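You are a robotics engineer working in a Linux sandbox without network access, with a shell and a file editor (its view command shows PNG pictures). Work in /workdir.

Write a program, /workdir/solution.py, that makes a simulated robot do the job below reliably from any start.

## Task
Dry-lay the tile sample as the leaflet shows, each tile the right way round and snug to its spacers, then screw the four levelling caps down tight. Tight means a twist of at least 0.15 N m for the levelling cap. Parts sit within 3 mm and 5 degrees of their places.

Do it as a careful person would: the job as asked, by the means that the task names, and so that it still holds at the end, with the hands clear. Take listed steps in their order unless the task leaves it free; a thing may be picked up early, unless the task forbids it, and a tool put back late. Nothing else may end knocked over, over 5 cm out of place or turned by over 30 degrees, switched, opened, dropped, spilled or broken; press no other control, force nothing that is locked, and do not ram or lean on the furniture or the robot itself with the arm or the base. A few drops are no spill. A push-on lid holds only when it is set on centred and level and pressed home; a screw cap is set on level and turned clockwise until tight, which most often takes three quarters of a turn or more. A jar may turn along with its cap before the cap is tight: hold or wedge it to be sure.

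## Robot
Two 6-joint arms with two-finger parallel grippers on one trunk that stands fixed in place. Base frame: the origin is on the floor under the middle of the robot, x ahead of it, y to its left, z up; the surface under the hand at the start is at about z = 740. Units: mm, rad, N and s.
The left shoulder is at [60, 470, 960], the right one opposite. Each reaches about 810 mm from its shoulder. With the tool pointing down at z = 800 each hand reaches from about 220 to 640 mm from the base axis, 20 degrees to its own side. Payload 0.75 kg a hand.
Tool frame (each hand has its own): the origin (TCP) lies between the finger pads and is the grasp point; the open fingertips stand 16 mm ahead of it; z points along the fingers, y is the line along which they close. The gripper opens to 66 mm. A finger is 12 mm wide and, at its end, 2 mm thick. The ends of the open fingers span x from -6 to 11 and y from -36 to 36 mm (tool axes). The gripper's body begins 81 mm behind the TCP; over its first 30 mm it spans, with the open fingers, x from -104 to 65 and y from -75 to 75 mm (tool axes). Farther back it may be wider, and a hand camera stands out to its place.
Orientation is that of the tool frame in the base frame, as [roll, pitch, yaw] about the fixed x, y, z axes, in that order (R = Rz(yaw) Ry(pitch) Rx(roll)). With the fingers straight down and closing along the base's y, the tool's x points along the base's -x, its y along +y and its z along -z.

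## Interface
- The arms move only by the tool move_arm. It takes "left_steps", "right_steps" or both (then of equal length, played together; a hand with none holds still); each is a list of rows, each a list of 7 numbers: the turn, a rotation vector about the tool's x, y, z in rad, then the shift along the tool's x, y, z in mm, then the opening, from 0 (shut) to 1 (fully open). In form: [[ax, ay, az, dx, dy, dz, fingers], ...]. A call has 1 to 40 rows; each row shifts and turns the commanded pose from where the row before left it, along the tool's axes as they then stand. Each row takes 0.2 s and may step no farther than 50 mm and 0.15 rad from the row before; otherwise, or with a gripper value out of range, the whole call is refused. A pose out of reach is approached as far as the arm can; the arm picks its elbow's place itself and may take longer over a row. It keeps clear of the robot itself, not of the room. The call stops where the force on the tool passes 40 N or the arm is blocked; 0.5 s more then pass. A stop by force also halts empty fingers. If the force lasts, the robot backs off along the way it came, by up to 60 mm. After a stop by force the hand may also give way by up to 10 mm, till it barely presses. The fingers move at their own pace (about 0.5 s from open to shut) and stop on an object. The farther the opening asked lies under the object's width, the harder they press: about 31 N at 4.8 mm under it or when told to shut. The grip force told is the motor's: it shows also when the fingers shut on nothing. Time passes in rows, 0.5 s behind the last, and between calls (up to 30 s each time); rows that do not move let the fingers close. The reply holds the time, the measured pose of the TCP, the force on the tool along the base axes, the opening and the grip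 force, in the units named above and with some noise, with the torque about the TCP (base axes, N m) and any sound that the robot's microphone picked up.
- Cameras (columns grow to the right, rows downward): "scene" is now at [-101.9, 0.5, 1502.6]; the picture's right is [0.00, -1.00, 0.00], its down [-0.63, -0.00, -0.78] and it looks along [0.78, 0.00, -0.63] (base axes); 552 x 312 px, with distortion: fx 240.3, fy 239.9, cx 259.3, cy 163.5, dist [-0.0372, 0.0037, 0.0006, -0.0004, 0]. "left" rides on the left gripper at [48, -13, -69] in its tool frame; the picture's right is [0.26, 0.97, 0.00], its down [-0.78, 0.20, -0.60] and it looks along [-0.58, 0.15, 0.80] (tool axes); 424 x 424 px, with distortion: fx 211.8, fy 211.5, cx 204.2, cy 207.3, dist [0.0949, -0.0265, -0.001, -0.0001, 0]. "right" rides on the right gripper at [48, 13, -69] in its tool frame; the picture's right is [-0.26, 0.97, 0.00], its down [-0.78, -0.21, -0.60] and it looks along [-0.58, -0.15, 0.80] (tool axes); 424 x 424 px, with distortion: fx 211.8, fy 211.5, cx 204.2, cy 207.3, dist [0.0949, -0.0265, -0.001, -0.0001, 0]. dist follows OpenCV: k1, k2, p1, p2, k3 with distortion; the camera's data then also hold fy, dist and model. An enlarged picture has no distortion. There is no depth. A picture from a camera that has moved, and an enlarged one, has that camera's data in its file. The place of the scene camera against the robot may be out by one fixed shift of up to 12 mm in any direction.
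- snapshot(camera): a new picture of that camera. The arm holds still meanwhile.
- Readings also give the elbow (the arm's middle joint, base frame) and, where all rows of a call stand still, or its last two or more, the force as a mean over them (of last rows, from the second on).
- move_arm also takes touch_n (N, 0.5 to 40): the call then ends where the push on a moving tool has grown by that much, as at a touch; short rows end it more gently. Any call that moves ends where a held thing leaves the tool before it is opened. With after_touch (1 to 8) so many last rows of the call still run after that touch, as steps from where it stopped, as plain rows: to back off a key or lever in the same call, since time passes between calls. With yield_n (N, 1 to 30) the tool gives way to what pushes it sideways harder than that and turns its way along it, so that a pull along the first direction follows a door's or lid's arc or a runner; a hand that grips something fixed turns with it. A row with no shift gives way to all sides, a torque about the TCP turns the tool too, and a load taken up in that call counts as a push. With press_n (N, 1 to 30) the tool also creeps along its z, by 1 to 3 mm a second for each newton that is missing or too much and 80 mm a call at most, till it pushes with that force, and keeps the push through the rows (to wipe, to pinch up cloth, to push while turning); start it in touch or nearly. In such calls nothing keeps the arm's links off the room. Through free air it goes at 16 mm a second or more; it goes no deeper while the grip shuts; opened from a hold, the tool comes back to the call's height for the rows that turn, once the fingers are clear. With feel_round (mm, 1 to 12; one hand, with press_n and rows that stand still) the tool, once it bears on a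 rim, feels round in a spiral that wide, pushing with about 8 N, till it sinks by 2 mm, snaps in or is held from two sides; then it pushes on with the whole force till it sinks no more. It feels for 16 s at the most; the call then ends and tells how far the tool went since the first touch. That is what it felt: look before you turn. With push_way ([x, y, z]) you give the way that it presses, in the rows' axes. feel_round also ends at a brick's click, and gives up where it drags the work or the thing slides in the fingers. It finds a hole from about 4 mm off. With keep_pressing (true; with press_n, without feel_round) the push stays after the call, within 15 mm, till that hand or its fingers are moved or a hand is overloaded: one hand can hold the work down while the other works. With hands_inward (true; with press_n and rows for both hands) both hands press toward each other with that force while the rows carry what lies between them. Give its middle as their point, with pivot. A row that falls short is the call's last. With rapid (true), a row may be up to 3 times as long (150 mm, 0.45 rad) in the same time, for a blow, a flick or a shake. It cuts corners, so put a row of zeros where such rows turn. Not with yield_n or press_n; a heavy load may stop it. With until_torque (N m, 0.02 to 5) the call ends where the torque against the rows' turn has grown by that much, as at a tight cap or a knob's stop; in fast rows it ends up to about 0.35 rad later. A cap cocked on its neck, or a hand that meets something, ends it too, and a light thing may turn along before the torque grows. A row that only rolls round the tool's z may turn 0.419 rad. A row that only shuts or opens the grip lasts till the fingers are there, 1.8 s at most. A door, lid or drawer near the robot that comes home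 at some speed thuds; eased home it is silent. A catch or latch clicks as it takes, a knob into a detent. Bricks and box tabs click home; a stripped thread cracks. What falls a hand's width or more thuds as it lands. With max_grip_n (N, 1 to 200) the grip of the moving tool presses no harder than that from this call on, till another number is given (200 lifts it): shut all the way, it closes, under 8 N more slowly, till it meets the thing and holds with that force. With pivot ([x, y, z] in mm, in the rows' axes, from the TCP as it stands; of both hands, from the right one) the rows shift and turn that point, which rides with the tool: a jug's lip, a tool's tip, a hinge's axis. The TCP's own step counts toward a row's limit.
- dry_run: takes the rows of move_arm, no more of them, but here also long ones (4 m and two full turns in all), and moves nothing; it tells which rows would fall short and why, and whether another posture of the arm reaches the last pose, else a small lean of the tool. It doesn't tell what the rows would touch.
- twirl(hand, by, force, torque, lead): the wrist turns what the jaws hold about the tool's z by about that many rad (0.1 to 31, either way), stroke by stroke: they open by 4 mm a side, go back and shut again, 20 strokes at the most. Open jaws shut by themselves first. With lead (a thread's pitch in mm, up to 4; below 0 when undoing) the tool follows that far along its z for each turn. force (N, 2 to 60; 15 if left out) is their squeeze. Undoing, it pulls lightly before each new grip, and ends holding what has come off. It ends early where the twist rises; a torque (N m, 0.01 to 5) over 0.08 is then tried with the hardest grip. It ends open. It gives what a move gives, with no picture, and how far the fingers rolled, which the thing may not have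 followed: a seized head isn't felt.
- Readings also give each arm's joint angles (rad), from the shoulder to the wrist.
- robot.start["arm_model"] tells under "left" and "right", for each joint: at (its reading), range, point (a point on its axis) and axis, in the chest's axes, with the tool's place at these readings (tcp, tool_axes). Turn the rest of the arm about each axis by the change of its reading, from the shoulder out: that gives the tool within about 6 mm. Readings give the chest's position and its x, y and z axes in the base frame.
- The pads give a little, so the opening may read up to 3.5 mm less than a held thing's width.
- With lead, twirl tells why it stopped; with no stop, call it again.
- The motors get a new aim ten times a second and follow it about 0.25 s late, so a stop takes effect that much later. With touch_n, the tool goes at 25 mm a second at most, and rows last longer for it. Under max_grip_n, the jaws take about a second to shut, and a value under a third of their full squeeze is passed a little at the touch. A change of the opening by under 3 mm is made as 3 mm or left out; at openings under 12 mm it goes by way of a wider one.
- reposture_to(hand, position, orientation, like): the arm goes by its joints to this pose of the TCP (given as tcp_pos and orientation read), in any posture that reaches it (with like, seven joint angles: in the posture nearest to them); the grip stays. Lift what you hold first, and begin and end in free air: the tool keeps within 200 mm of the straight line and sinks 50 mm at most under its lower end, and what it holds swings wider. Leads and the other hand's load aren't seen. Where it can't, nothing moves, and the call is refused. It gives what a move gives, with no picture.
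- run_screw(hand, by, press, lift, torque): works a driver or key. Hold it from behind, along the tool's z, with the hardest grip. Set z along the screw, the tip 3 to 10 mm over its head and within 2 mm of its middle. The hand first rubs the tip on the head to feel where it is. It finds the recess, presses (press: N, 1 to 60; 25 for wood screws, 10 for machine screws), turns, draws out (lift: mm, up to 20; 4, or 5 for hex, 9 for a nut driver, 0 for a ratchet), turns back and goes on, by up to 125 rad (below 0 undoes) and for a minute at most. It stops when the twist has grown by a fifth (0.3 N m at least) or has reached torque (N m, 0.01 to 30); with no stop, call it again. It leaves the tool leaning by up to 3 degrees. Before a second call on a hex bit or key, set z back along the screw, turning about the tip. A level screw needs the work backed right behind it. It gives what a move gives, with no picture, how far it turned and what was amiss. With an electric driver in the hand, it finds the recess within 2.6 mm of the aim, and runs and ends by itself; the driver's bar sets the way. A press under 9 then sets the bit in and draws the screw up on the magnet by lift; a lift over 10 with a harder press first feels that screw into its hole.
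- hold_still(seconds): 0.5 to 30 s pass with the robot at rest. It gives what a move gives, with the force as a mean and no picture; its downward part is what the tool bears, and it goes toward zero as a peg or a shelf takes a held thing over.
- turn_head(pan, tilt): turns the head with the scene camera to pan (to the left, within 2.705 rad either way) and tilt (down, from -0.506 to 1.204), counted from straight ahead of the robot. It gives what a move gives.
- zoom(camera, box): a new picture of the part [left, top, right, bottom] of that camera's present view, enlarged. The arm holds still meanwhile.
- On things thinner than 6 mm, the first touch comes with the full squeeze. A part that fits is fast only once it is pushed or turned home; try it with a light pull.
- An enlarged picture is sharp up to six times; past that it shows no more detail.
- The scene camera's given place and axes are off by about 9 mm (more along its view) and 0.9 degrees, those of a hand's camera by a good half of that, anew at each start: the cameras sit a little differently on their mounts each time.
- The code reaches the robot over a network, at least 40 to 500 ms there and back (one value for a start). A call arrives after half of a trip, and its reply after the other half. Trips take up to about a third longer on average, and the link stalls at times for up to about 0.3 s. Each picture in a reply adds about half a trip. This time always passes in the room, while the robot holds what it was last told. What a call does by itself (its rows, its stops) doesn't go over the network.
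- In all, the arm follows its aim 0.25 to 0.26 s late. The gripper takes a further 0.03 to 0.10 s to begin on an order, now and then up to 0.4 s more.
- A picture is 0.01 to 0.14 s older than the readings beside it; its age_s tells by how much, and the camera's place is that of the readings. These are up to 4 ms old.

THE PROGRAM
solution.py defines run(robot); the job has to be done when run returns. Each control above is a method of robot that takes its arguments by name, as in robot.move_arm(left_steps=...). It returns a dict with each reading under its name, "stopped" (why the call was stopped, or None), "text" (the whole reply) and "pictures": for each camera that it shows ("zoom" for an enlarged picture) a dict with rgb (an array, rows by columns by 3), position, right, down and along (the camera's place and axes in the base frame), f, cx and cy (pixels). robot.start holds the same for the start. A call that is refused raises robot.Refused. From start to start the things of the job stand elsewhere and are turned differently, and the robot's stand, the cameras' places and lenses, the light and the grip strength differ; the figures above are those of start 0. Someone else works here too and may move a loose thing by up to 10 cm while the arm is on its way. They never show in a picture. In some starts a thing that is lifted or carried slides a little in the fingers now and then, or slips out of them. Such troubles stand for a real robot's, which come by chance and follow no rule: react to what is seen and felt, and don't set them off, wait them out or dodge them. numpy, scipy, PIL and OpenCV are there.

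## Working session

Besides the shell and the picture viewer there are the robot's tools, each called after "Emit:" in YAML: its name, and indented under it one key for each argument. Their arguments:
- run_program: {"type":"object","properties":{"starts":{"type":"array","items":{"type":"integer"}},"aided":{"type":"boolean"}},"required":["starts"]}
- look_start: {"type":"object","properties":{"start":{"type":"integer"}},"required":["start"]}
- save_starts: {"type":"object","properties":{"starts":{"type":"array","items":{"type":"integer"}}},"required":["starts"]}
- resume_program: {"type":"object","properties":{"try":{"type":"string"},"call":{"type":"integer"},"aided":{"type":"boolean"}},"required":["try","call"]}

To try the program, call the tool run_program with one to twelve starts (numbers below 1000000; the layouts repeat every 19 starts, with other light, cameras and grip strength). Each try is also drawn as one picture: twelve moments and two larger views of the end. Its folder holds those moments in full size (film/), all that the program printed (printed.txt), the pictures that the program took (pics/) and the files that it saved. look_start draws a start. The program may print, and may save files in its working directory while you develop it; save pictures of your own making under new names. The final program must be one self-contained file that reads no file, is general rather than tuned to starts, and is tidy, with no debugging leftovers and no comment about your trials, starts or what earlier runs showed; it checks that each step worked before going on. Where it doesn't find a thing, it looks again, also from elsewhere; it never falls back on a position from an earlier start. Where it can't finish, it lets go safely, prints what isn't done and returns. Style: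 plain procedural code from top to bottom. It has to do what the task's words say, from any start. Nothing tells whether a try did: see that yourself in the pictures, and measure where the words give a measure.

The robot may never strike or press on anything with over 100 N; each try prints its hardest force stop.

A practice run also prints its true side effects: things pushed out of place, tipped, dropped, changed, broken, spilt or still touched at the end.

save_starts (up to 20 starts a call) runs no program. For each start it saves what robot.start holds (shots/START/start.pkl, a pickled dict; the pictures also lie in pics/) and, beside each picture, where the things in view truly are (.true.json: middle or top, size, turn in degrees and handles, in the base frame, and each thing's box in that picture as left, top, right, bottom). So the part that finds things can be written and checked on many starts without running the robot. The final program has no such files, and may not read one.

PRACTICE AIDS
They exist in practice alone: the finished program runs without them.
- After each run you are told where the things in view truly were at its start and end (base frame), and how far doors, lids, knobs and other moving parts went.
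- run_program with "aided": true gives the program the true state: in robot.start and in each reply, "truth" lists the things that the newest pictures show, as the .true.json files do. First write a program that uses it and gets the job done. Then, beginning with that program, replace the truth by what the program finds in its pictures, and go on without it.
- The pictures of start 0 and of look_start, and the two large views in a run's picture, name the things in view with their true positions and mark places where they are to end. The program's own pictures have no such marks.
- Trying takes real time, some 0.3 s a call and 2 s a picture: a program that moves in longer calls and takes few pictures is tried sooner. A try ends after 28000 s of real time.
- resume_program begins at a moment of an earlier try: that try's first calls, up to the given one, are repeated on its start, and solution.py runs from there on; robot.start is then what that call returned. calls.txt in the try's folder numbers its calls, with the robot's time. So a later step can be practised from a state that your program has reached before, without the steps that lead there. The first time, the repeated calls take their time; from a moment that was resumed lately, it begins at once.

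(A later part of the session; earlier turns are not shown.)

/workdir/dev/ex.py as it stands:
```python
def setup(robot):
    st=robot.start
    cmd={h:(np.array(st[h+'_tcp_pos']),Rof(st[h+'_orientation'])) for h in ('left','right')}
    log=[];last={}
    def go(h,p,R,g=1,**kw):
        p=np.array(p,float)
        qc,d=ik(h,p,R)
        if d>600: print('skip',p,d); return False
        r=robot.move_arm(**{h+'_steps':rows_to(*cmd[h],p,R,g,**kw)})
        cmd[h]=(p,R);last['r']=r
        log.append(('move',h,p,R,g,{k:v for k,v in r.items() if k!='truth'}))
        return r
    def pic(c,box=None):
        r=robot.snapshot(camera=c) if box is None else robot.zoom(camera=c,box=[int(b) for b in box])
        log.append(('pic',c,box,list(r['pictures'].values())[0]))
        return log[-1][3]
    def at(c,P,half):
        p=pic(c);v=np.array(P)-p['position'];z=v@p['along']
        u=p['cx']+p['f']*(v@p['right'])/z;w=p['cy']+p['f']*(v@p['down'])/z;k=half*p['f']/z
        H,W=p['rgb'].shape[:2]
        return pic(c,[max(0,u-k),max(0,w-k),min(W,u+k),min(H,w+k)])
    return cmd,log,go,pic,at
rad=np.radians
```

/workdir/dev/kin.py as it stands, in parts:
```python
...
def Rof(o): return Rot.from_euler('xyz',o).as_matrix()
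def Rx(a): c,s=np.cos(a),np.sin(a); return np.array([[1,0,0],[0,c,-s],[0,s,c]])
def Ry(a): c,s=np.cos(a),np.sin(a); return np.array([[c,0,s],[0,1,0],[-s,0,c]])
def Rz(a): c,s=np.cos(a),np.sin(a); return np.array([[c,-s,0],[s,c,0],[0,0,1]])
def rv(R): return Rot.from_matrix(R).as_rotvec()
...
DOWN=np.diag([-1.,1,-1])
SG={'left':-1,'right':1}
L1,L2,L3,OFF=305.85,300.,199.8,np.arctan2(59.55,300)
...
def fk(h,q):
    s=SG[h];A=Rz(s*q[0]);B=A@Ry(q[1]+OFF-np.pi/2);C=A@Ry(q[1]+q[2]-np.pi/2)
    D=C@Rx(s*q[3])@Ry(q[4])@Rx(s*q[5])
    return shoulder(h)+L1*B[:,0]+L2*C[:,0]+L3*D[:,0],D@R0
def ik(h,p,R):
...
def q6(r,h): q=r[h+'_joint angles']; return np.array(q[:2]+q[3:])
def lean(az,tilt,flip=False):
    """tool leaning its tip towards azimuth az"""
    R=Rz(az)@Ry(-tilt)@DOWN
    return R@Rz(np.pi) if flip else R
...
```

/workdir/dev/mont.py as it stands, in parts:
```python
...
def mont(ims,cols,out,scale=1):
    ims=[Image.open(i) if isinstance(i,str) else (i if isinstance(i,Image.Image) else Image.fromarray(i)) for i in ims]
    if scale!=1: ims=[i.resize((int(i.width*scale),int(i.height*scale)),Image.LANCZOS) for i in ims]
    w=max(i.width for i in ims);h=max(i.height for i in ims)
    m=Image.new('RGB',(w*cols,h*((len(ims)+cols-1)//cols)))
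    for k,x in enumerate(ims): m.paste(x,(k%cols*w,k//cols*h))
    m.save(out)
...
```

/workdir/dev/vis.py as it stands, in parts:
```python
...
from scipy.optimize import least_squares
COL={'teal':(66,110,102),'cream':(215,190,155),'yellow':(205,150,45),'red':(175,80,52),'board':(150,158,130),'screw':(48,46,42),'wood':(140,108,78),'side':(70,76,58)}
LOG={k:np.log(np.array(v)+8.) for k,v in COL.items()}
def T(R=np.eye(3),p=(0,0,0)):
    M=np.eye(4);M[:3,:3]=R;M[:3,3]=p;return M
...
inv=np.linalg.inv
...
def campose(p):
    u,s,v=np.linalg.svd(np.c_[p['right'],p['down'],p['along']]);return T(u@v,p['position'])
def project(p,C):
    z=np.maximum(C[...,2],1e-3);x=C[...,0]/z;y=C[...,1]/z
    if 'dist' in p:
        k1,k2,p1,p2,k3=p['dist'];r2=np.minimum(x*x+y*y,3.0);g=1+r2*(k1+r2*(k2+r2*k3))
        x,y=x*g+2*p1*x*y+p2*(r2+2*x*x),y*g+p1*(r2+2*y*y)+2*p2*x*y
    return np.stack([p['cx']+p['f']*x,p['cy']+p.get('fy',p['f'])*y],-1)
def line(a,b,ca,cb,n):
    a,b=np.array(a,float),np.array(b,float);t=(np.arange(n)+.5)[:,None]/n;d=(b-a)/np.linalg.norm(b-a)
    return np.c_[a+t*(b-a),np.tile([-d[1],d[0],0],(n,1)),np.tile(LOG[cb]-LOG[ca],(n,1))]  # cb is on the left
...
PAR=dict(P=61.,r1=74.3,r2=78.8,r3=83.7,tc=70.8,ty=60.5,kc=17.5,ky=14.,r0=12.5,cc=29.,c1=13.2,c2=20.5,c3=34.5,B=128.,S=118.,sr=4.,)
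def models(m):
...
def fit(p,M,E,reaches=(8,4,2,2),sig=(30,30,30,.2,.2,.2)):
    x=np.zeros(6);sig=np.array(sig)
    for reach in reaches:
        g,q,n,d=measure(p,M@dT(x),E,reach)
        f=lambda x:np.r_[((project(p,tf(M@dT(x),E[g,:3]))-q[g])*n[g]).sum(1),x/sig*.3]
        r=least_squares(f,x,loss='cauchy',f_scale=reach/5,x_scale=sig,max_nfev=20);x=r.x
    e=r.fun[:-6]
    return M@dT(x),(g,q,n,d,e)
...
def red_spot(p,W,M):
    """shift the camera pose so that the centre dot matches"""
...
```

```bash
cd /workdir; python3 - <<'E'
s=open('dev/vis.py').read()
import re
s=re.sub(r"PAR=dict\(.*\)\n","PAR=dict(P=61.,r1=74.,r2=78.25,r3=83.25,tc=70.25,ty=60.2,kc=18.08,ky=14.15,r0=13.17,cc=29.05,c1=13.2,c2=20.28,c3=34.27,B=130.,S=118.3,sr=3.8,sz=.35)\n",s)
s=s.replace("'yellow':(205,150,45),'red':(175,80,52)","'yellow':(215,155,52),'red':(166,79,54)")
open('dev/vis.py','w').write(s)
E
cat > dev/q5.py <<'E'
from dev.vis import *
log=pickle.load(open('runs/004_start0/log.pkl','rb'))
edge,corner,board=models(PAR)
W=T(Rz(np.radians(-.2)),(545,21,766));data={'left':[],'right':[]}
for i,l in enumerate(log):
    if l[0]=='pic' and l[1]!='scene' and l[2] is None:
        p=l[3];h=l[1];mv=log[i-1];r=mv[5];tool=T(Rof(r[h+'_orientation']),r[h+'_tcp_pos'])
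        best=None
        for E0 in [np.eye(4)]+[d['E'] for d in data[h][-2:]]:
            M=inv(tool@E0@inv(tool)@campose(p))@W
            try: M=red_spot(p,W,M);M,info=fit(p,M,board,(16,10,6,3,2))
            except Exception: continue
            sc=(abs(info[4])<.4).sum()
            if best is None or sc>best[0]: best=(sc,M,info)
        if best is None or best[0]<110: print('bad',best and best[0]);continue
        true=W@inv(best[1])@inv(campose(p))@tool
        E=inv(tool)@true;q=q6(r,h);qc=ik(h,mv[2],mv[3])[0]
        data[h].append(dict(E=E,q=q,qc=qc,true=true,tool=tool))
        print(h[0],best[0],'base dp',true[:3,3]-tool[:3,3],'tool dp',E[:3,3],'dr',np.degrees(rv(E[:3,:3])),'q',np.degrees(q).round())
pickle.dump(data,open('kd.pkl','wb'))
E
time python3 -m dev.q5 2>&1 | grep -v Warn
```

```text
  yy,xx=np.nonzero((h>0)&(a>0.55)&(b<0.7));u=np.array([xx.mean(),yy.mean()])
  ret = ret.dtype.type(ret / rcount)
l 174 base dp [5.79 3.97 4.37] tool dp [-0.77  6.94 -4.43] dr [ 0.83 -3.29 -4.55] q [ 48.  40.  61.   7.  59. -18.]
l 154 base dp [2.86 6.94 3.24] tool dp [-0.38  7.36 -3.54] dr [ 1.64 -2.25 -4.98] q [42. 38. 66. -6. 46. 12.]
l 214 base dp [6.75 5.92 3.88] tool dp [-1.    8.93 -3.85] dr [ 0.61 -3.11 -5.03] q [ 42.  31.  82.   6.  44. -14.]
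l 177 base dp [4.16 5.54 2.31] tool dp [ 0.48  6.86 -2.47] dr [ 1.64 -3.03 -3.91] q [36. 53. 40.  2. 76. -9.]
l 164 base dp [6.17 4.7  4.6 ] tool dp [-0.72  7.68 -4.67] dr [ 0.88 -3.24 -4.41] q [ 41.  51.  47.   7.  64. -19.]
l 163 base dp [7.19 5.83 4.6 ] tool dp [ 0.87  8.76 -5.42] dr [-0.08 -3.6  -4.26] q [ 37.  60.  32.  14.  68. -36.]
l 168 base dp [-1.3   4.26  0.3 ] tool dp [ 1.44  4.14 -0.87] dr [ 2.58 -0.31 -4.72] q [ 44.  37.  72. -17.  56.  47.]
l 163 base dp [2.73 6.   2.14] tool dp [ 0.26  6.53 -2.31] dr [ 2.24 -2.46 -4.11] q [36. 51. 43. -1. 72.  5.]
l 187 base dp [5.78 6.72 3.67] tool dp [-1.31  8.84 -3.5 ] dr [ 0.91 -2.9  -5.21] q [40. 36. 76.  3. 43. -5.]
l 191 base dp [-4.6   4.42 -1.8 ] tool dp [ 4.96  4.31 -0.86] dr [ 2.26  0.8  -4.87] q [ 53.  27.  85. -32.  52.  68.]
l 188 base dp [10.82  8.68  5.77] tool dp [ 1.33 12.7  -7.91] dr [-1.49 -3.42 -4.49] q [ 29.  43.  59.  28.  57. -57.]
l 176 base dp [8.02 5.01 3.46] tool dp [ 0.42  9.31 -3.81] dr [-0.08 -3.67 -4.24] q [ 34.  48.  53.  11.  65. -36.]
l 192 base dp [3.82 5.76 2.87] tool dp [-0.44  6.87 -2.93] dr [ 1.81 -2.62 -4.55] q [40. 49. 50. -0. 60.  2.]
l 165 base dp [0.77 4.57 1.32] tool dp [ 0.09  4.62 -1.38] dr [ 2.75 -1.29 -4.45] q [40. 45. 58. -7. 65. 28.]
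l 140 base dp [10.28  6.09  6.  ] tool dp [ 1.06 10.82 -7.79] dr [-1.3  -3.61 -4.06] q [ 34.  51.  43.  26.  67. -56.]
l 139 base dp [-2.79  4.17 -0.62] tool dp [ 2.98  4.02 -0.69] dr [ 2.41  0.27 -5.01] q [ 49.  35.  82. -23.  48.  59.]
l 207 base dp [5.5  4.66 2.85] tool dp [-0.73  7.19 -2.79] dr [ 1.48 -3.08 -4.25] q [ 38.  38.  62.   3.  67. -12.]
l 188 base dp [5.94 4.45 2.8 ] tool dp [ 0.75  7.3  -3.02] dr [ 0.69 -3.77 -3.62] q [ 36.  56.  31.   5.  83. -28.]
l 128 base dp [2.93 6.89 2.98] tool dp [-0.79  7.45 -2.95] dr [ 1.78 -2.17 -4.92] q [37. 41. 64. -6. 49. 12.]
l 186 base dp [9.43 6.84 5.17] tool dp [-0.62 11.39 -5.68] dr [-0.72 -3.29 -5.05] q [ 40.  30.  83.  19.  42. -37.]
l 196 base dp [10.23  4.13  4.4 ] tool dp [ 1.79 10.38 -5.48] dr [-1.33 -3.69 -3.94] q [ 32.  47.  50.  18.  72. -59.]
l 194 base dp [-3.13  3.5  -0.33] tool dp [ 3.13  3.41 -0.83] dr [ 2.77  0.43 -4.39] q [ 52.  38.  65. -17.  65.  56.]
bad 0
r 210 base dp [ 2.45  2.03 -3.86] tool dp [-0.33  1.62  4.72] dr [-1.72  1.12 -4.05] q [ 59.  50.  43. -26.  67.  55.]
r 208 base dp [ 4.5   2.01 -0.22] tool dp [-4.28 -1.54  1.9 ] dr [-1.52 -1.04 -3.18] q [48. 41. 68. -3. 50.  7.]
r 179 base dp [4.85 0.69 0.18] tool dp [-3.9  -2.54  1.55] dr [-1.41 -1.11 -3.16] q [44. 43. 67. -3. 47.  6.]
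bad 0
bad 0
bad 0
r 192 base dp [ 3.85  0.89 -1.1 ] tool dp [-3.08 -0.81  2.59] dr [-2.05 -0.3  -3.62] q [ 46.  55.  43. -10.  59.  24.]
bad 0
r 186 base dp [ 5.67 -0.35  1.56] tool dp [-4.02 -4.29  0.37] dr [-0.96 -1.61 -3.08] q [ 39.  42.  66.   5.  44. -10.]
r 189 base dp [ 3.29  1.   -2.86] tool dp [-1.37  0.05  4.26] dr [-1.83  0.66 -3.8 ] q [ 54.  61.  33. -22.  61.  45.]
r 174 base dp [5.67 0.81 3.02] tool dp [-3.96 -4.97 -1.24] dr [-0.46 -2.17 -3.52] q [ 43.  53.  43.  15.  57. -31.]
r 173 base dp [ 3.42 -0.1  -2.59] tool dp [-1.42 -0.81  3.97] dr [-1.55  0.63 -3.29] q [ 49.  47.  61. -26.  48.  51.]
r 182 base dp [5.6  0.53 0.74] tool dp [-3.83 -4.    1.23] dr [-1.05 -1.44 -3.15] q [47. 50. 55.  2. 47. -4.]
r 195 base dp [ 3.66  3.74 -0.7 ] tool dp [-4.76  1.07  2.02] dr [-2.31 -0.9  -3.93] q [47. 44. 56. -4. 65. 14.]
r 180 base dp [ 3.22  1.46 -3.25] tool dp [-1.67  1.14  4.36] dr [-1.9   1.02 -3.89] q [ 52.  49.  50. -20.  65.  52.]
r 196 base dp [4.34 0.89 0.07] tool dp [-3.69 -1.6   1.87] dr [-1.55 -0.75 -3.16] q [46. 39. 69. -8. 46. 17.]
bad 0
bad 0
bad 0
r 158 base dp [4.94 0.75 0.01] tool dp [-3.69 -2.74  1.95] dr [-1.42 -0.92 -3.28] q [49. 52. 53. -4. 48.  9.]
r 180 base dp [ 2.32  0.95 -4.18] tool dp [0.02 0.95 4.78] dr [-1.54  1.33 -3.77] q [ 55.  43.  61. -28.  61.  62.]
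real	0m5.731s
user	0m5.510s
sys	0m0.240s
```

```bash
cd /workdir; cat > dev/q6.py <<'E'
from dev.vis import *
data=pickle.load(open('kd.pkl','rb'))
def grav(h,q):
    s=SG[h];A=Rz(s*q[0]);B=A@Ry(q[1]+OFF-np.pi/2);C=A@Ry(q[1]+q[2]-np.pi/2);D4=C@Rx(s*q[3]);D=D4@Ry(q[4])
    e=L1*B[:,0];w=e+L2*C[:,0]
    ms=[(0.8,e*.6),(0.7,e+.6*(w-e)),(0.9,w+100*D[:,0])];g=np.array([0,0,-9.81e-3])
    tq=lambda o,ax,k:sum(np.cross(p-o,m*g)@ax for m,p in ms[k:])
    return np.array([0,tq(0,A[:,1],0),tq(e,A[:,1],1),tq(w,s*C[:,0],2),tq(w,D4[:,1],2),0])
for h in SG:
  D=data[h]
  for use in ['off','grav','back','gravback','all']:
    def res(x,full=False):
        out=[]
        for d in D:
            q=d['q']+x[:6]*.01
            if 'grav' in use or use=='all': q=q+x[18:24]*.01*grav(h,d['q'])
            if 'back' in use or use=='all': q=q+x[24:30]*np.clip((d['qc']-d['q'])/.004,-1,1)*.01
            p0,Ra=fk(h,d['q']);p,R=fk(h,q)
            M=dT(x[12:18]*[1,1,1,.01,.01,.01]*[1,1,1,0,0,1]*(1 if use=='all' else np.array([1,1,1,1,1,0])))@T(R@Ra.T@d['tool'][:3,:3],p-p0+d['tool'][:3,3])@dT(x[6:12]*[1,1,1,.01,.01,.01])
            E=inv(M)@d['true'];out.append(np.r_[E[:3,3],rv(E[:3,:3])*100])
        return np.array(out) if full else np.r_[np.ravel(out),x*.05]
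    r=least_squares(res,np.zeros(30));e=res(r.x,True)
    print(h,use,'rms',e.std(0),'\n   off deg',r.x[:6]*.573,'cam',r.x[6:12],'world',r.x[12:18],'\n   ',r.x[18:24],r.x[24:])
  print(np.array([grav(h,d['q']) for d in D]).mean(0),np.array([grav(h,d['q']) for d in D]).std(0))
E
time python3 -m dev.q6
```

```text
left off rms [0.24 0.2  0.23 0.07 0.09 0.11] 
   off deg [-0.68  0.37 -0.74  2.69 -2.17  1.3 ] cam [ 2.06  5.29 -2.82 -0.67 -0.27 -2.15] world [-4.19  6.46 -2.12  0.    0.    0.  ] 
    [0. 0. 0. 0. 0. 0.] [0. 0. 0. 0. 0. 0.]
left grav rms [0.23 0.2  0.22 0.06 0.1  0.1 ] 
   off deg [-0.65  0.47 -0.65  2.66 -2.08  1.33] cam [ 1.93  5.29 -3.33 -0.66 -0.28 -2.16] world [-4.08  6.59 -2.44  0.    0.    0.  ] 
    [ 0.   -0.01 -0.06 -0.04 -0.6   0.  ] [0. 0. 0. 0. 0. 0.]
left back rms [0.21 0.17 0.22 0.07 0.1  0.08] 
   off deg [-0.66  0.37 -0.76  2.71 -2.15  1.29] cam [ 2.08  5.32 -2.7  -0.7  -0.27 -2.21] world [-4.08  6.64 -2.09  0.   -0.    0.  ] 
    [ 0.  0. -0. -0.  0.  0.] [ 0.03 -0.01 -0.03  0.04  0.03 -0.06]
left gravback rms [0.2  0.16 0.22 0.07 0.11 0.08] 
   off deg [-0.65  0.3  -0.33  2.69 -2.08  1.31] cam [ 2.03  5.31 -3.09 -0.68 -0.28 -2.21] world [-3.94  6.63 -2.62 -0.   -0.    0.  ] 
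    [ 0.    0.01 -0.19 -0.03 -0.29 -0.  ] [ 0.03 -0.01 -0.04  0.04  0.01 -0.06]
left all rms [0.2  0.16 0.22 0.07 0.11 0.08] 
   off deg [-0.06  0.31 -0.33  2.69 -2.08  1.31] cam [ 2.02  5.31 -3.07 -0.68 -0.28 -2.2 ] world [ 0.87  6.01 -2.56  0.    0.    1.03] 
    [ 0.    0.01 -0.19 -0.02 -0.28 -0.  ] [ 0.03 -0.01 -0.04  0.04  0.01 -0.06]
[ 0.    9.04  4.04 -0.03  0.25  0.  ] [0.   0.62 0.12 0.18 0.08 0.  ]
right off rms [0.17 0.24 0.16 0.09 0.16 0.08] 
   off deg [-1.1   0.35 -0.25  2.78 -1.29 -3.01] cam [-1.86  0.27 -1.86  0.33 -0.11 -5.34] world [-2.3   0.53 -1.8   0.    0.    0.  ] 
    [0. 0. 0. 0. 0. 0.] [0. 0. 0. 0. 0. 0.]
right grav rms [0.15 0.25 0.13 0.1  0.14 0.09] 
   off deg [-1.08  0.23  1.08  2.78 -1.39 -3.  ] cam [-1.93  0.21 -1.56  0.36 -0.23 -5.35] world [-2.38  0.24 -1.06 -0.   -0.   -0.  ] 
    [-0.    0.04 -0.62  0.3   0.93  0.  ] [0. 0. 0. 0. 0. 0.]
right back rms [0.13 0.23 0.15 0.07 0.14 0.06] 
   off deg [-1.14  0.33 -0.27  2.76 -1.26 -3.05] cam [-1.87  0.27 -1.8   0.29 -0.13 -5.31] world [-2.62  0.87 -2.07 -0.   -0.    0.  ] 
    [-0.  0. -0. -0. -0.  0.] [-0.01  0.   -0.02 -0.08 -0.08 -0.11]
right gravback rms [0.12 0.23 0.13 0.08 0.12 0.06] 
   off deg [-1.14  0.26  1.1   2.72 -1.3  -3.04] cam [-2.13  0.27 -1.27  0.26 -0.4  -5.32] world [-2.87  0.66 -0.83  0.    0.    0.  ] 
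    [ 0.    0.04 -0.64  0.81  0.97  0.  ] [-0.   -0.   -0.02 -0.08 -0.07 -0.17]
right all rms [0.12 0.23 0.13 0.08 0.12 0.06] 
   off deg [-0.81  0.28  1.1   2.72 -1.3  -3.04] cam [-2.16  0.28 -1.25  0.25 -0.4  -5.33] world [-0.23  1.07 -0.76 -0.   -0.   -0.59] 
    [-0.    0.04 -0.64  0.82  0.96  0.  ] [-0.   -0.   -0.02 -0.08 -0.07 -0.17]
[0.   9.43 4.12 0.12 0.32 0.  ] [0.   0.4  0.08 0.16 0.07 0.  ]
real	0m13.574s
user	0m13.684s
sys	0m0.042s
```

```bash
cd /workdir; cat > dev/e4.py <<'E'
def run(robot):
    cmd,log,go,pic,at=setup(robot)
    go('right',[300,-330,1000],DOWN)
    out=[]
    for h,p,R in [('left',[520,60,860],lean(rad(-30),rad(25))),('left',[420,250,860],lean(rad(-10),rad(5))),('right',[500,-100,860],lean(rad(60),rad(20)))]:
        if h=='right': go('left',[300,330,1000],DOWN)
        go(h,p,R);q0=ik(h,np.array(p,float),R)[0]
        seq=list(np.arange(1,13)*.2)+list(np.arange(11,-13,-1)*.2)+list(np.arange(-11,7)*.2)
        for a in seq:
            qc=q0+rad(a)*np.array([.5,1,-1,1,1,1])
            r=go(h,*fk(h,qc))
            qr=ik(h,np.array(r[h+'_tcp_pos']),Rof(r[h+'_orientation']))[0]
            out.append((h,q0,qc,qr,q6(r,h),r[h+'_force'],r[h+'_ft_torque'],r['clock']))
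    pickle.dump(out,open('log.pkl','wb'))
E
cat dev/kin.py dev/ex.py dev/e4.py > solution.py; python3 -c "import matplotlib" 
```

```text
Traceback (most recent call last):
  File "<string>", line 1, in <module>
    import matplotlib
ModuleNotFoundError: No module named 'matplotlib'
```

Emit:
run_program:
  starts: [0,3]
  aided: true

```text
start 0: the program ran to its end; ended at 187 s after 167 calls; force stops 0; side effects: none; picture: runs/006_start0/film.png
truly, at the start (base frame, mm): edge tile middle [435.0, 218.0, 748.0], turned 168.0 degrees; corner tile middle [401.0, 310.0, 748.0], turned 108.0 degrees; edge tile middle [408.0, -304.0, 748.0], turned 94.0 degrees; corner tile middle [421.0, -198.0, 748.0], turned 124.0 degrees; edge tile middle [672.0, 394.0, 748.0], turned -53.0 degrees; corner tile middle [533.0, 260.0, 748.0], turned -163.0 degrees; edge tile middle [546.0, -146.0, 748.0], turned 166.0 degrees; corner tile middle [488.0, -306.0, 748.0], turned 93.0 degrees; levelling cap middle [700.0, 286.0, 754.0], turned -130.0 degrees; levelling cap middle [625.0, 209.0, 754.0], turned 114.0 degrees; levelling cap middle [558.0, -285.0, 754.0], turned 114.0 degrees; levelling cap middle [657.0, -233.0, 754.0], turned -34.0 degrees
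truly, at the end (base frame, mm): edge tile middle [435.0, 218.0, 748.0], turned 168.0 degrees; corner tile middle [401.0, 310.0, 748.0], turned 108.0 degrees; edge tile middle [408.0, -304.0, 748.0], turned 94.0 degrees; corner tile middle [421.0, -198.0, 748.0], turned 124.0 degrees; edge tile middle [672.0, 394.0, 748.0], turned -53.0 degrees; corner tile middle [533.0, 260.0, 748.0], turned -163.0 degrees; edge tile middle [546.0, -146.0, 748.0], turned 166.0 degrees; corner tile middle [488.0, -306.0, 748.0], turned 93.0 degrees; levelling cap middle [700.0, 286.0, 754.0], turned -130.0 degrees; levelling cap middle [625.0, 209.0, 754.0], turned 114.0 degrees; levelling cap middle [558.0, -285.0, 754.0], turned 114.0 degrees; levelling cap middle [657.0, -233.0, 754.0], turned -34.0 degrees; leaflet middle [823.0, -85.0, 873.0], turned -93.0 degrees

start 3: the program ran to its end; ended at 135 s after 167 calls; force stops 0; side effects: none; picture: runs/006_start3/film.png
truly, at the start (base frame, mm): edge tile middle [434.0, 231.0, 748.0], turned -165.0 degrees; corner tile middle [446.0, 325.0, 748.0], turned -62.0 degrees; edge tile middle [472.0, -257.0, 748.0], turned 176.0 degrees; corner tile middle [398.0, -139.0, 748.0], turned -132.0 degrees; edge tile middle [600.0, 364.0, 748.0], turned 153.0 degrees; corner tile middle [541.0, 241.0, 748.0], turned -35.0 degrees; edge tile middle [581.0, -196.0, 748.0], turned 142.0 degrees; corner tile middle [599.0, -388.0, 748.0], turned -107.0 degrees; levelling cap middle [711.0, 337.0, 754.0], turned 175.0 degrees; levelling cap middle [643.0, 198.0, 754.0], turned -157.0 degrees; levelling cap middle [690.0, -134.0, 754.0], turned -105.0 degrees; levelling cap middle [677.0, -255.0, 754.0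], turned 145.0 degrees
truly, at the end (base frame, mm): edge tile middle [434.0, 231.0, 748.0], turned -165.0 degrees; corner tile middle [446.0, 325.0, 748.0], turned -62.0 degrees; edge tile middle [472.0, -257.0, 748.0], turned 176.0 degrees; corner tile middle [398.0, -139.0, 748.0], turned -132.0 degrees; edge tile middle [600.0, 364.0, 748.0], turned 153.0 degrees; corner tile middle [541.0, 241.0, 748.0], turned -35.0 degrees; edge tile middle [581.0, -196.0, 748.0], turned 142.0 degrees; corner tile middle [599.0, -388.0, 748.0], turned -107.0 degrees; levelling cap middle [711.0, 337.0, 754.0], turned 175.0 degrees; levelling cap middle [643.0, 198.0, 754.0], turned -157.0 degrees; levelling cap middle [690.0, -134.0, 754.0], turned -105.0 degrees; levelling cap middle [677.0, -255.0, 754.0], turned 145.0 degrees; leaflet middle [864.0, 15.0, 873.0], turned -86.0 degrees
```

```bash
cd /workdir; cat > dev/q7.py <<'E'
from dev.kin import *
import cv2
im=np.full((6*200,6*260,3),255,np.uint8)
for k,s in enumerate((0,3)):
  o=pickle.load(open(f'runs/006_start{s}/log.pkl','rb'))
  for j in range(3):
    d=o[j*54:(j+1)*54]
    c=np.degrees([x[2]-x[1] for x in d]);r=np.degrees([x[3]-x[1] for x in d])
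    for a in range(6):
        O=np.array([a*260+130,(k*3+j)*200+100]);sc=np.array([45,-45 if a else -90])*[2 if a==0 else 1,1]
        cv2.line(im,tuple(O+[-120,0]),tuple(O+[120,0]),(180,180,180));cv2.line(im,tuple(O+[0,-95]),tuple(O+[0,95]),(180,180,180))
        for t in (-1,1,2,-2): cv2.line(im,tuple(O+[-120,t*45]),tuple(O+[120,t*45]),(230,230,230))
        P=(O+np.c_[c[:,a],c[:,a]-r[:,a]]*sc).astype(np.int32)
        cv2.polylines(im,[P],False,(200,0,0))
        for p in P: cv2.circle(im,tuple(p),2,(0,0,200),-1)
    print(s,j,np.degrees(d[0][1]).round(),'force ends',d[11][5],d[35][5],d[11][6],d[35][6],'dt',d[5][7]-d[4][7])
cv2.imwrite('t.png',im)
E
python3 -m dev.q7
```

```text
0 0 [44. 43. 65. -8. 47. 18.] force ends [-9.4, 9.9, 1.3] [10.0, -10.8, -2.4] [-0.04, -0.14, -0.1] [0.05, 0.07, -0.03] dt 1.0999999999999996
0 1 [ 32.  19. 104.  -2.  52.  24.] force ends [-5.2, 4.9, 1.6] [6.8, -5.1, -2.0] [0.08, 0.08, -0.14] [-0.01, 0.13, 0.1] dt 1.0999999999999943
0 2 [ 37.  38.  73.  10.  50. -28.] force ends [-10.5, -7.9, 0.6] [4.8, 3.5, -3.0] [-0.02, -0.09, 0.07] [0.15, -0.03, -0.14] dt 1.0
3 0 [44. 43. 65. -8. 47. 18.] force ends [-8.6, 9.2, 0.9] [9.8, -8.8, -2.2] [0.13, 0.06, -0.08] [-0.09, 0.02, 0.07] dt 0.7999999999999989
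3 1 [ 32.  19. 104.  -2.  52.  24.] force ends [-6.8, 6.2, 0.8] [6.7, -4.7, -2.0] [0.08, -0.04, -0.14] [-0.02, 0.12, 0.14] dt 0.7000000000000028
3 2 [ 37.  38.  73.  10.  50. -28.] force ends [-3.7, -3.9, 1.5] [8.7, 6.6, -2.7] [-0.13, -0.02, 0.14] [0.07, 0.0, -0.08] dt 0.6999999999999886
```

View /workdir/t.png

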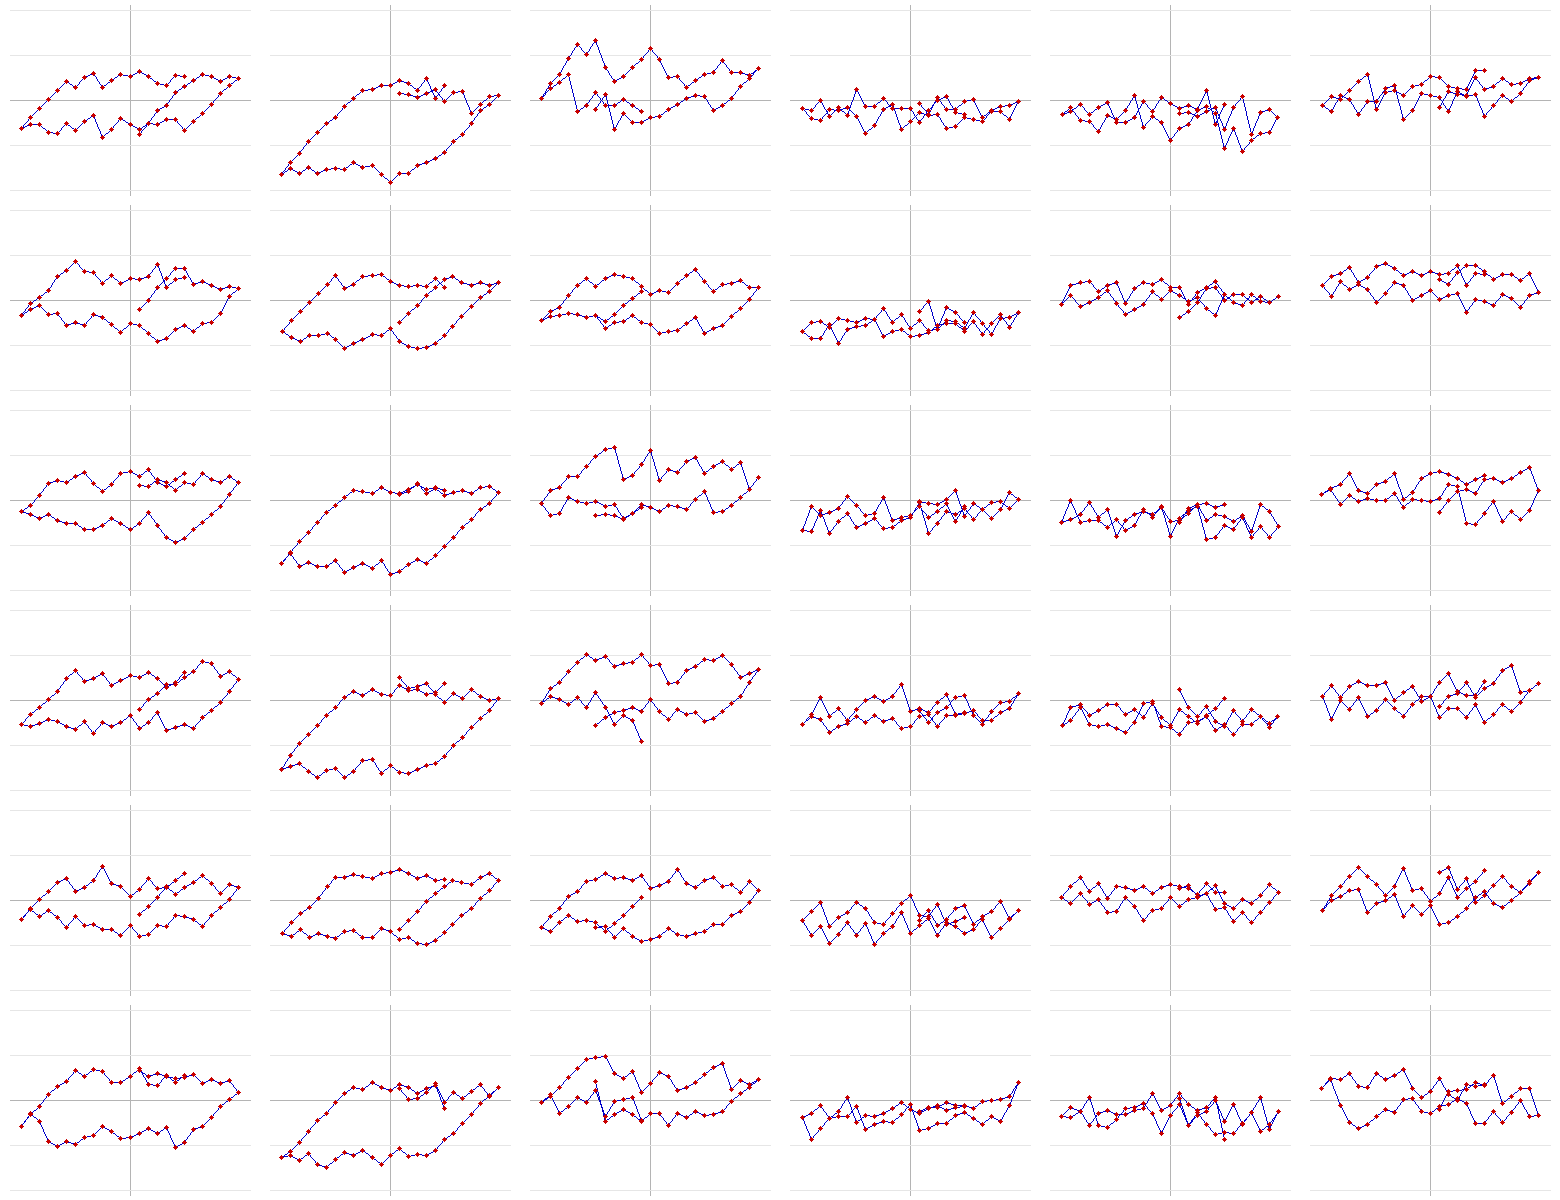

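```bash
cd /workdir; cat > dev/q8.py <<'E'
from dev.vis import *
def jac(h,q):
    p,R=fk(h,q);J=[]
    for i in range(6):
        d=np.zeros(6);d[i]=1e-5;p2,R2=fk(h,q+d);J.append(np.r_[(p2-p)/1000,rv(R2@R.T)]/1e-5)
    return np.array(J).T
for s in (0,3):
  o=pickle.load(open(f'runs/006_start{s}/log.pkl','rb'))
  for j in range(3):
    d=o[j*54:(j+1)*54]
    e=np.array([x[2]-x[3] for x in d]);tau=np.array([jac(x[0],x[3]).T@np.r_[x[5],x[6]] for x in d])
    f=[np.polyfit(e[:,i],-tau[:,i],1) for i in range(6)]
    dirn=np.sign(np.diff(np.array([x[2] for x in d]),axis=0,prepend=[d[0][1]]))
    sel=np.r_[8:12,22:36,46:54]
    hi=np.array([e[sel][dirn[sel,i]>0,i].mean() for i in range(6)]);lo=np.array([e[sel][dirn[sel,i]<0,i].mean() for i in range(6)])
    p=fk(d[0][0],d[0][1])
    print(s,j,'K',np.array(f)[:,0].round(),'e0',np.degrees(-np.array(f)[:,1]/np.array(f)[:,0]),'half',np.degrees(hi-lo)/2,'mid',np.degrees(hi+lo)/2)
# fingers: triangulate the tip corners from the openings
log=pickle.load(open('runs/005_start0/log.pkl','rb'))
Z=[l[3] for l in log if l[0]=='pic' and l[2] is not None][8:14]
from dev.mont import mont
g=lambda i:(255*(i/255.)**.5).astype(np.uint8)
mont([cv2.resize(g(Z[k]['rgb'][y:y+110,x:x+110]),None,fx=4,fy=4,interpolation=cv2.INTER_CUBIC) for k,x,y in [(0,0,50),(0,250,110),(3,70,70),(3,200,100)]],4,'t.png')
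print({k:v for k,v in Z[0].items() if k!='rgb'})
E
python3 -m dev.q8
```

```text
0 0 K [ 95.   8. 215.  17. -66.  10.] e0 [-0.05  2.36  0.34 -0.26 -0.43  0.13] half [0.27 0.88 0.39 0.09 0.11 0.23] mid [-0.02 -0.69  0.26 -0.27 -0.33  0.2 ]
0 1 K [  39.   -5.  273.   32. -141.   12.] e0 [-0.05 -3.3  -0.07 -0.59  0.09  0.31] half [0.21 0.6  0.4  0.12 0.08 0.17] mid [-0.   -0.23 -0.06 -0.58  0.07  0.36]
0 2 K [-16. -17. 295.  40. -97.  14.] e0 [-0.2  -2.13  0.32 -0.33 -0.55  0.12] half [0.25 0.84 0.47 0.14 0.08 0.24] mid [ 0.   -0.61  0.23 -0.34 -0.37  0.27]
3 0 K [  86.  -23.  284.   23. -207.   14.] e0 [ 0.   -1.82  0.28 -0.23 -0.42  0.11] half [0.27 0.85 0.45 0.2  0.08 0.21] mid [-0.01 -0.69  0.27 -0.29 -0.41  0.07]
3 1 K [  47.  -25.  271.   27. -141.   14.] e0 [-0.05 -1.06 -0.12 -0.5   0.05  0.13] half [0.21 0.64 0.53 0.2  0.16 0.21] mid [-0.05 -0.12 -0.16 -0.46  0.05  0.1 ]
3 2 K [ -5.  -4. 282.  43. -77.  12.] e0 [ 0.33 -6.18  0.22 -0.39 -0.48 -0.04] half [0.3  0.74 0.32 0.19 0.04 0.18] mid [-0.08 -0.53  0.12 -0.27 -0.26 -0.01]
{'position': array([388.1,  67.2, 860. ]), 'right': array([-0.07,  0.99, -0.07]), 'down': array([0.62, 0.1 , 0.78]), 'along': array([ 0.78,  0.01, -0.62]), 'f': 311.2, 'cx': 204.1, 'cy': 167.9, 'age_s': 0.133}
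```

View /workdir/t.png

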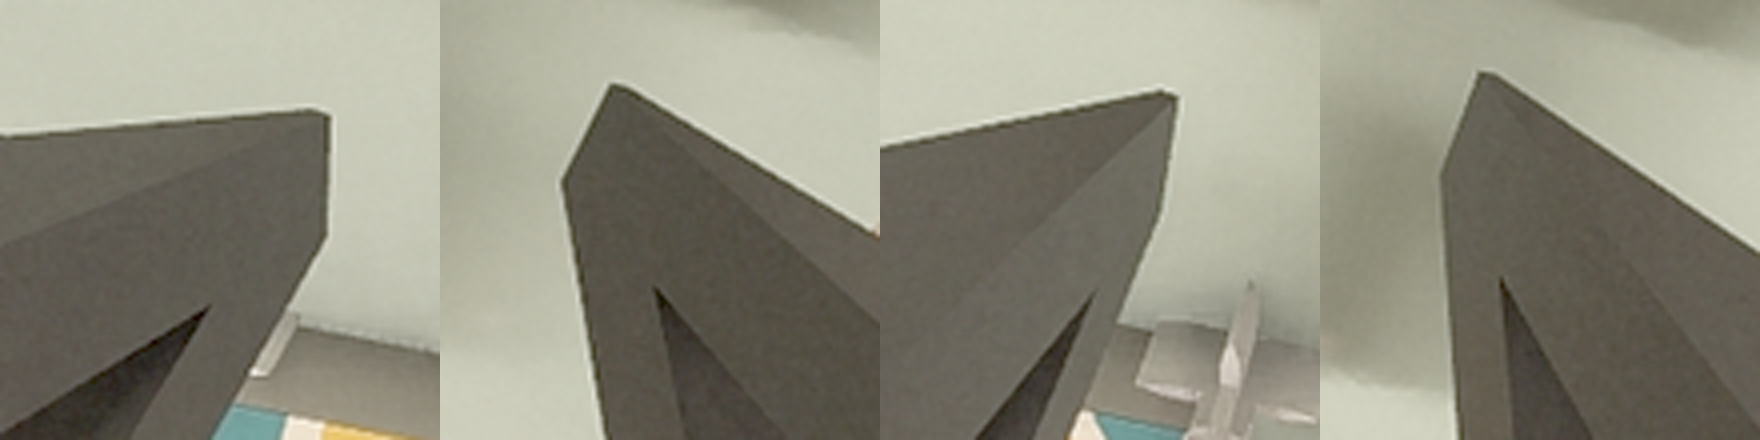

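```bash
cd /workdir; cat > dev/q9.py <<'E'
from dev.vis import *
log=pickle.load(open('runs/005_start0/log.pkl','rb'))
idx=[i for i,l in enumerate(log) if l[0]=='pic' and l[2] is not None][8:14]
for h in SG:
  A=[]
  for s in range(19):
    st=pickle.load(open(f'shots/{s}/start.pkl','rb'));A.append(inv(T(Rof(st[h+'_orientation']),st[h+'_tcp_pos']))@campose(st['pictures'][h]))
  A=np.array(A);print(h,np.array2string(A.mean(0),precision=4),A.std(0).max(0))
  if h=='left': mount=A.mean(0)
p=log[idx[0]][3]
obs=[(66,-1,0,0+329/4,50+116/4),(66,-1,1,326/4,50+236/4),(66,1,0,250+172/4,110+83/4),(66,1,1,250+121/4,110+181/4),(30,-1,0,70+298/4,70+98/4),(30,-1,1,70+280/4,70+215/4),(30,1,0,200+159/4,100+71/4),(30,1,1,200+120/4,100+173/4)]
def f(x):
    M=T(Rz(x[5]))@dT(np.array([2.06,5.29,-2.82,-.0067,-.0027,-.0215]))@mount
    return np.ravel([project(p,tf(inv(M),np.array([x[2*k],s*(w/2+x[4]),x[2*k+1]])))-[u-.5,v-.5] for w,s,k,u,v in obs])
r=least_squares(f,[8,16,-4,16,0,0]);print(r.x,np.degrees(r.x[5]),r.fun)
print((T(Rz(r.x[5]))@dT(np.array([2.06,5.29,-2.82,-.0067,-.0027,-.0215]))@mount)[:3,3])
E
python3 -m dev.q9
```

```text
left [[  0.2562  -0.7757  -0.5767  47.92  ]
 [  0.9666   0.2055   0.153  -12.5727]
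 [ -0.0001  -0.5967   0.8025 -69.2875]
 [  0.       0.       0.       1.    ]] [0.   0.   0.   0.55]
right [[ -0.256   -0.7758  -0.5766  47.9246]
 [  0.9667  -0.2057  -0.1524  12.7024]
 [ -0.0004  -0.5964   0.8027 -70.0195]
 [  0.       0.       0.       1.    ]] [0.   0.   0.   0.37]
[ 9.37 14.36 -0.56 14.63 -0.33  0.02] 0.9022027209880753 [-0.6  -0.04 -0.67  0.34 -0.14  0.02 -0.1  -0.08  0.21 -0.07  0.06 -0.79 -0.45 -0.12 -0.65  0.24]
[ 50.01  -7.99 -71.89]
```

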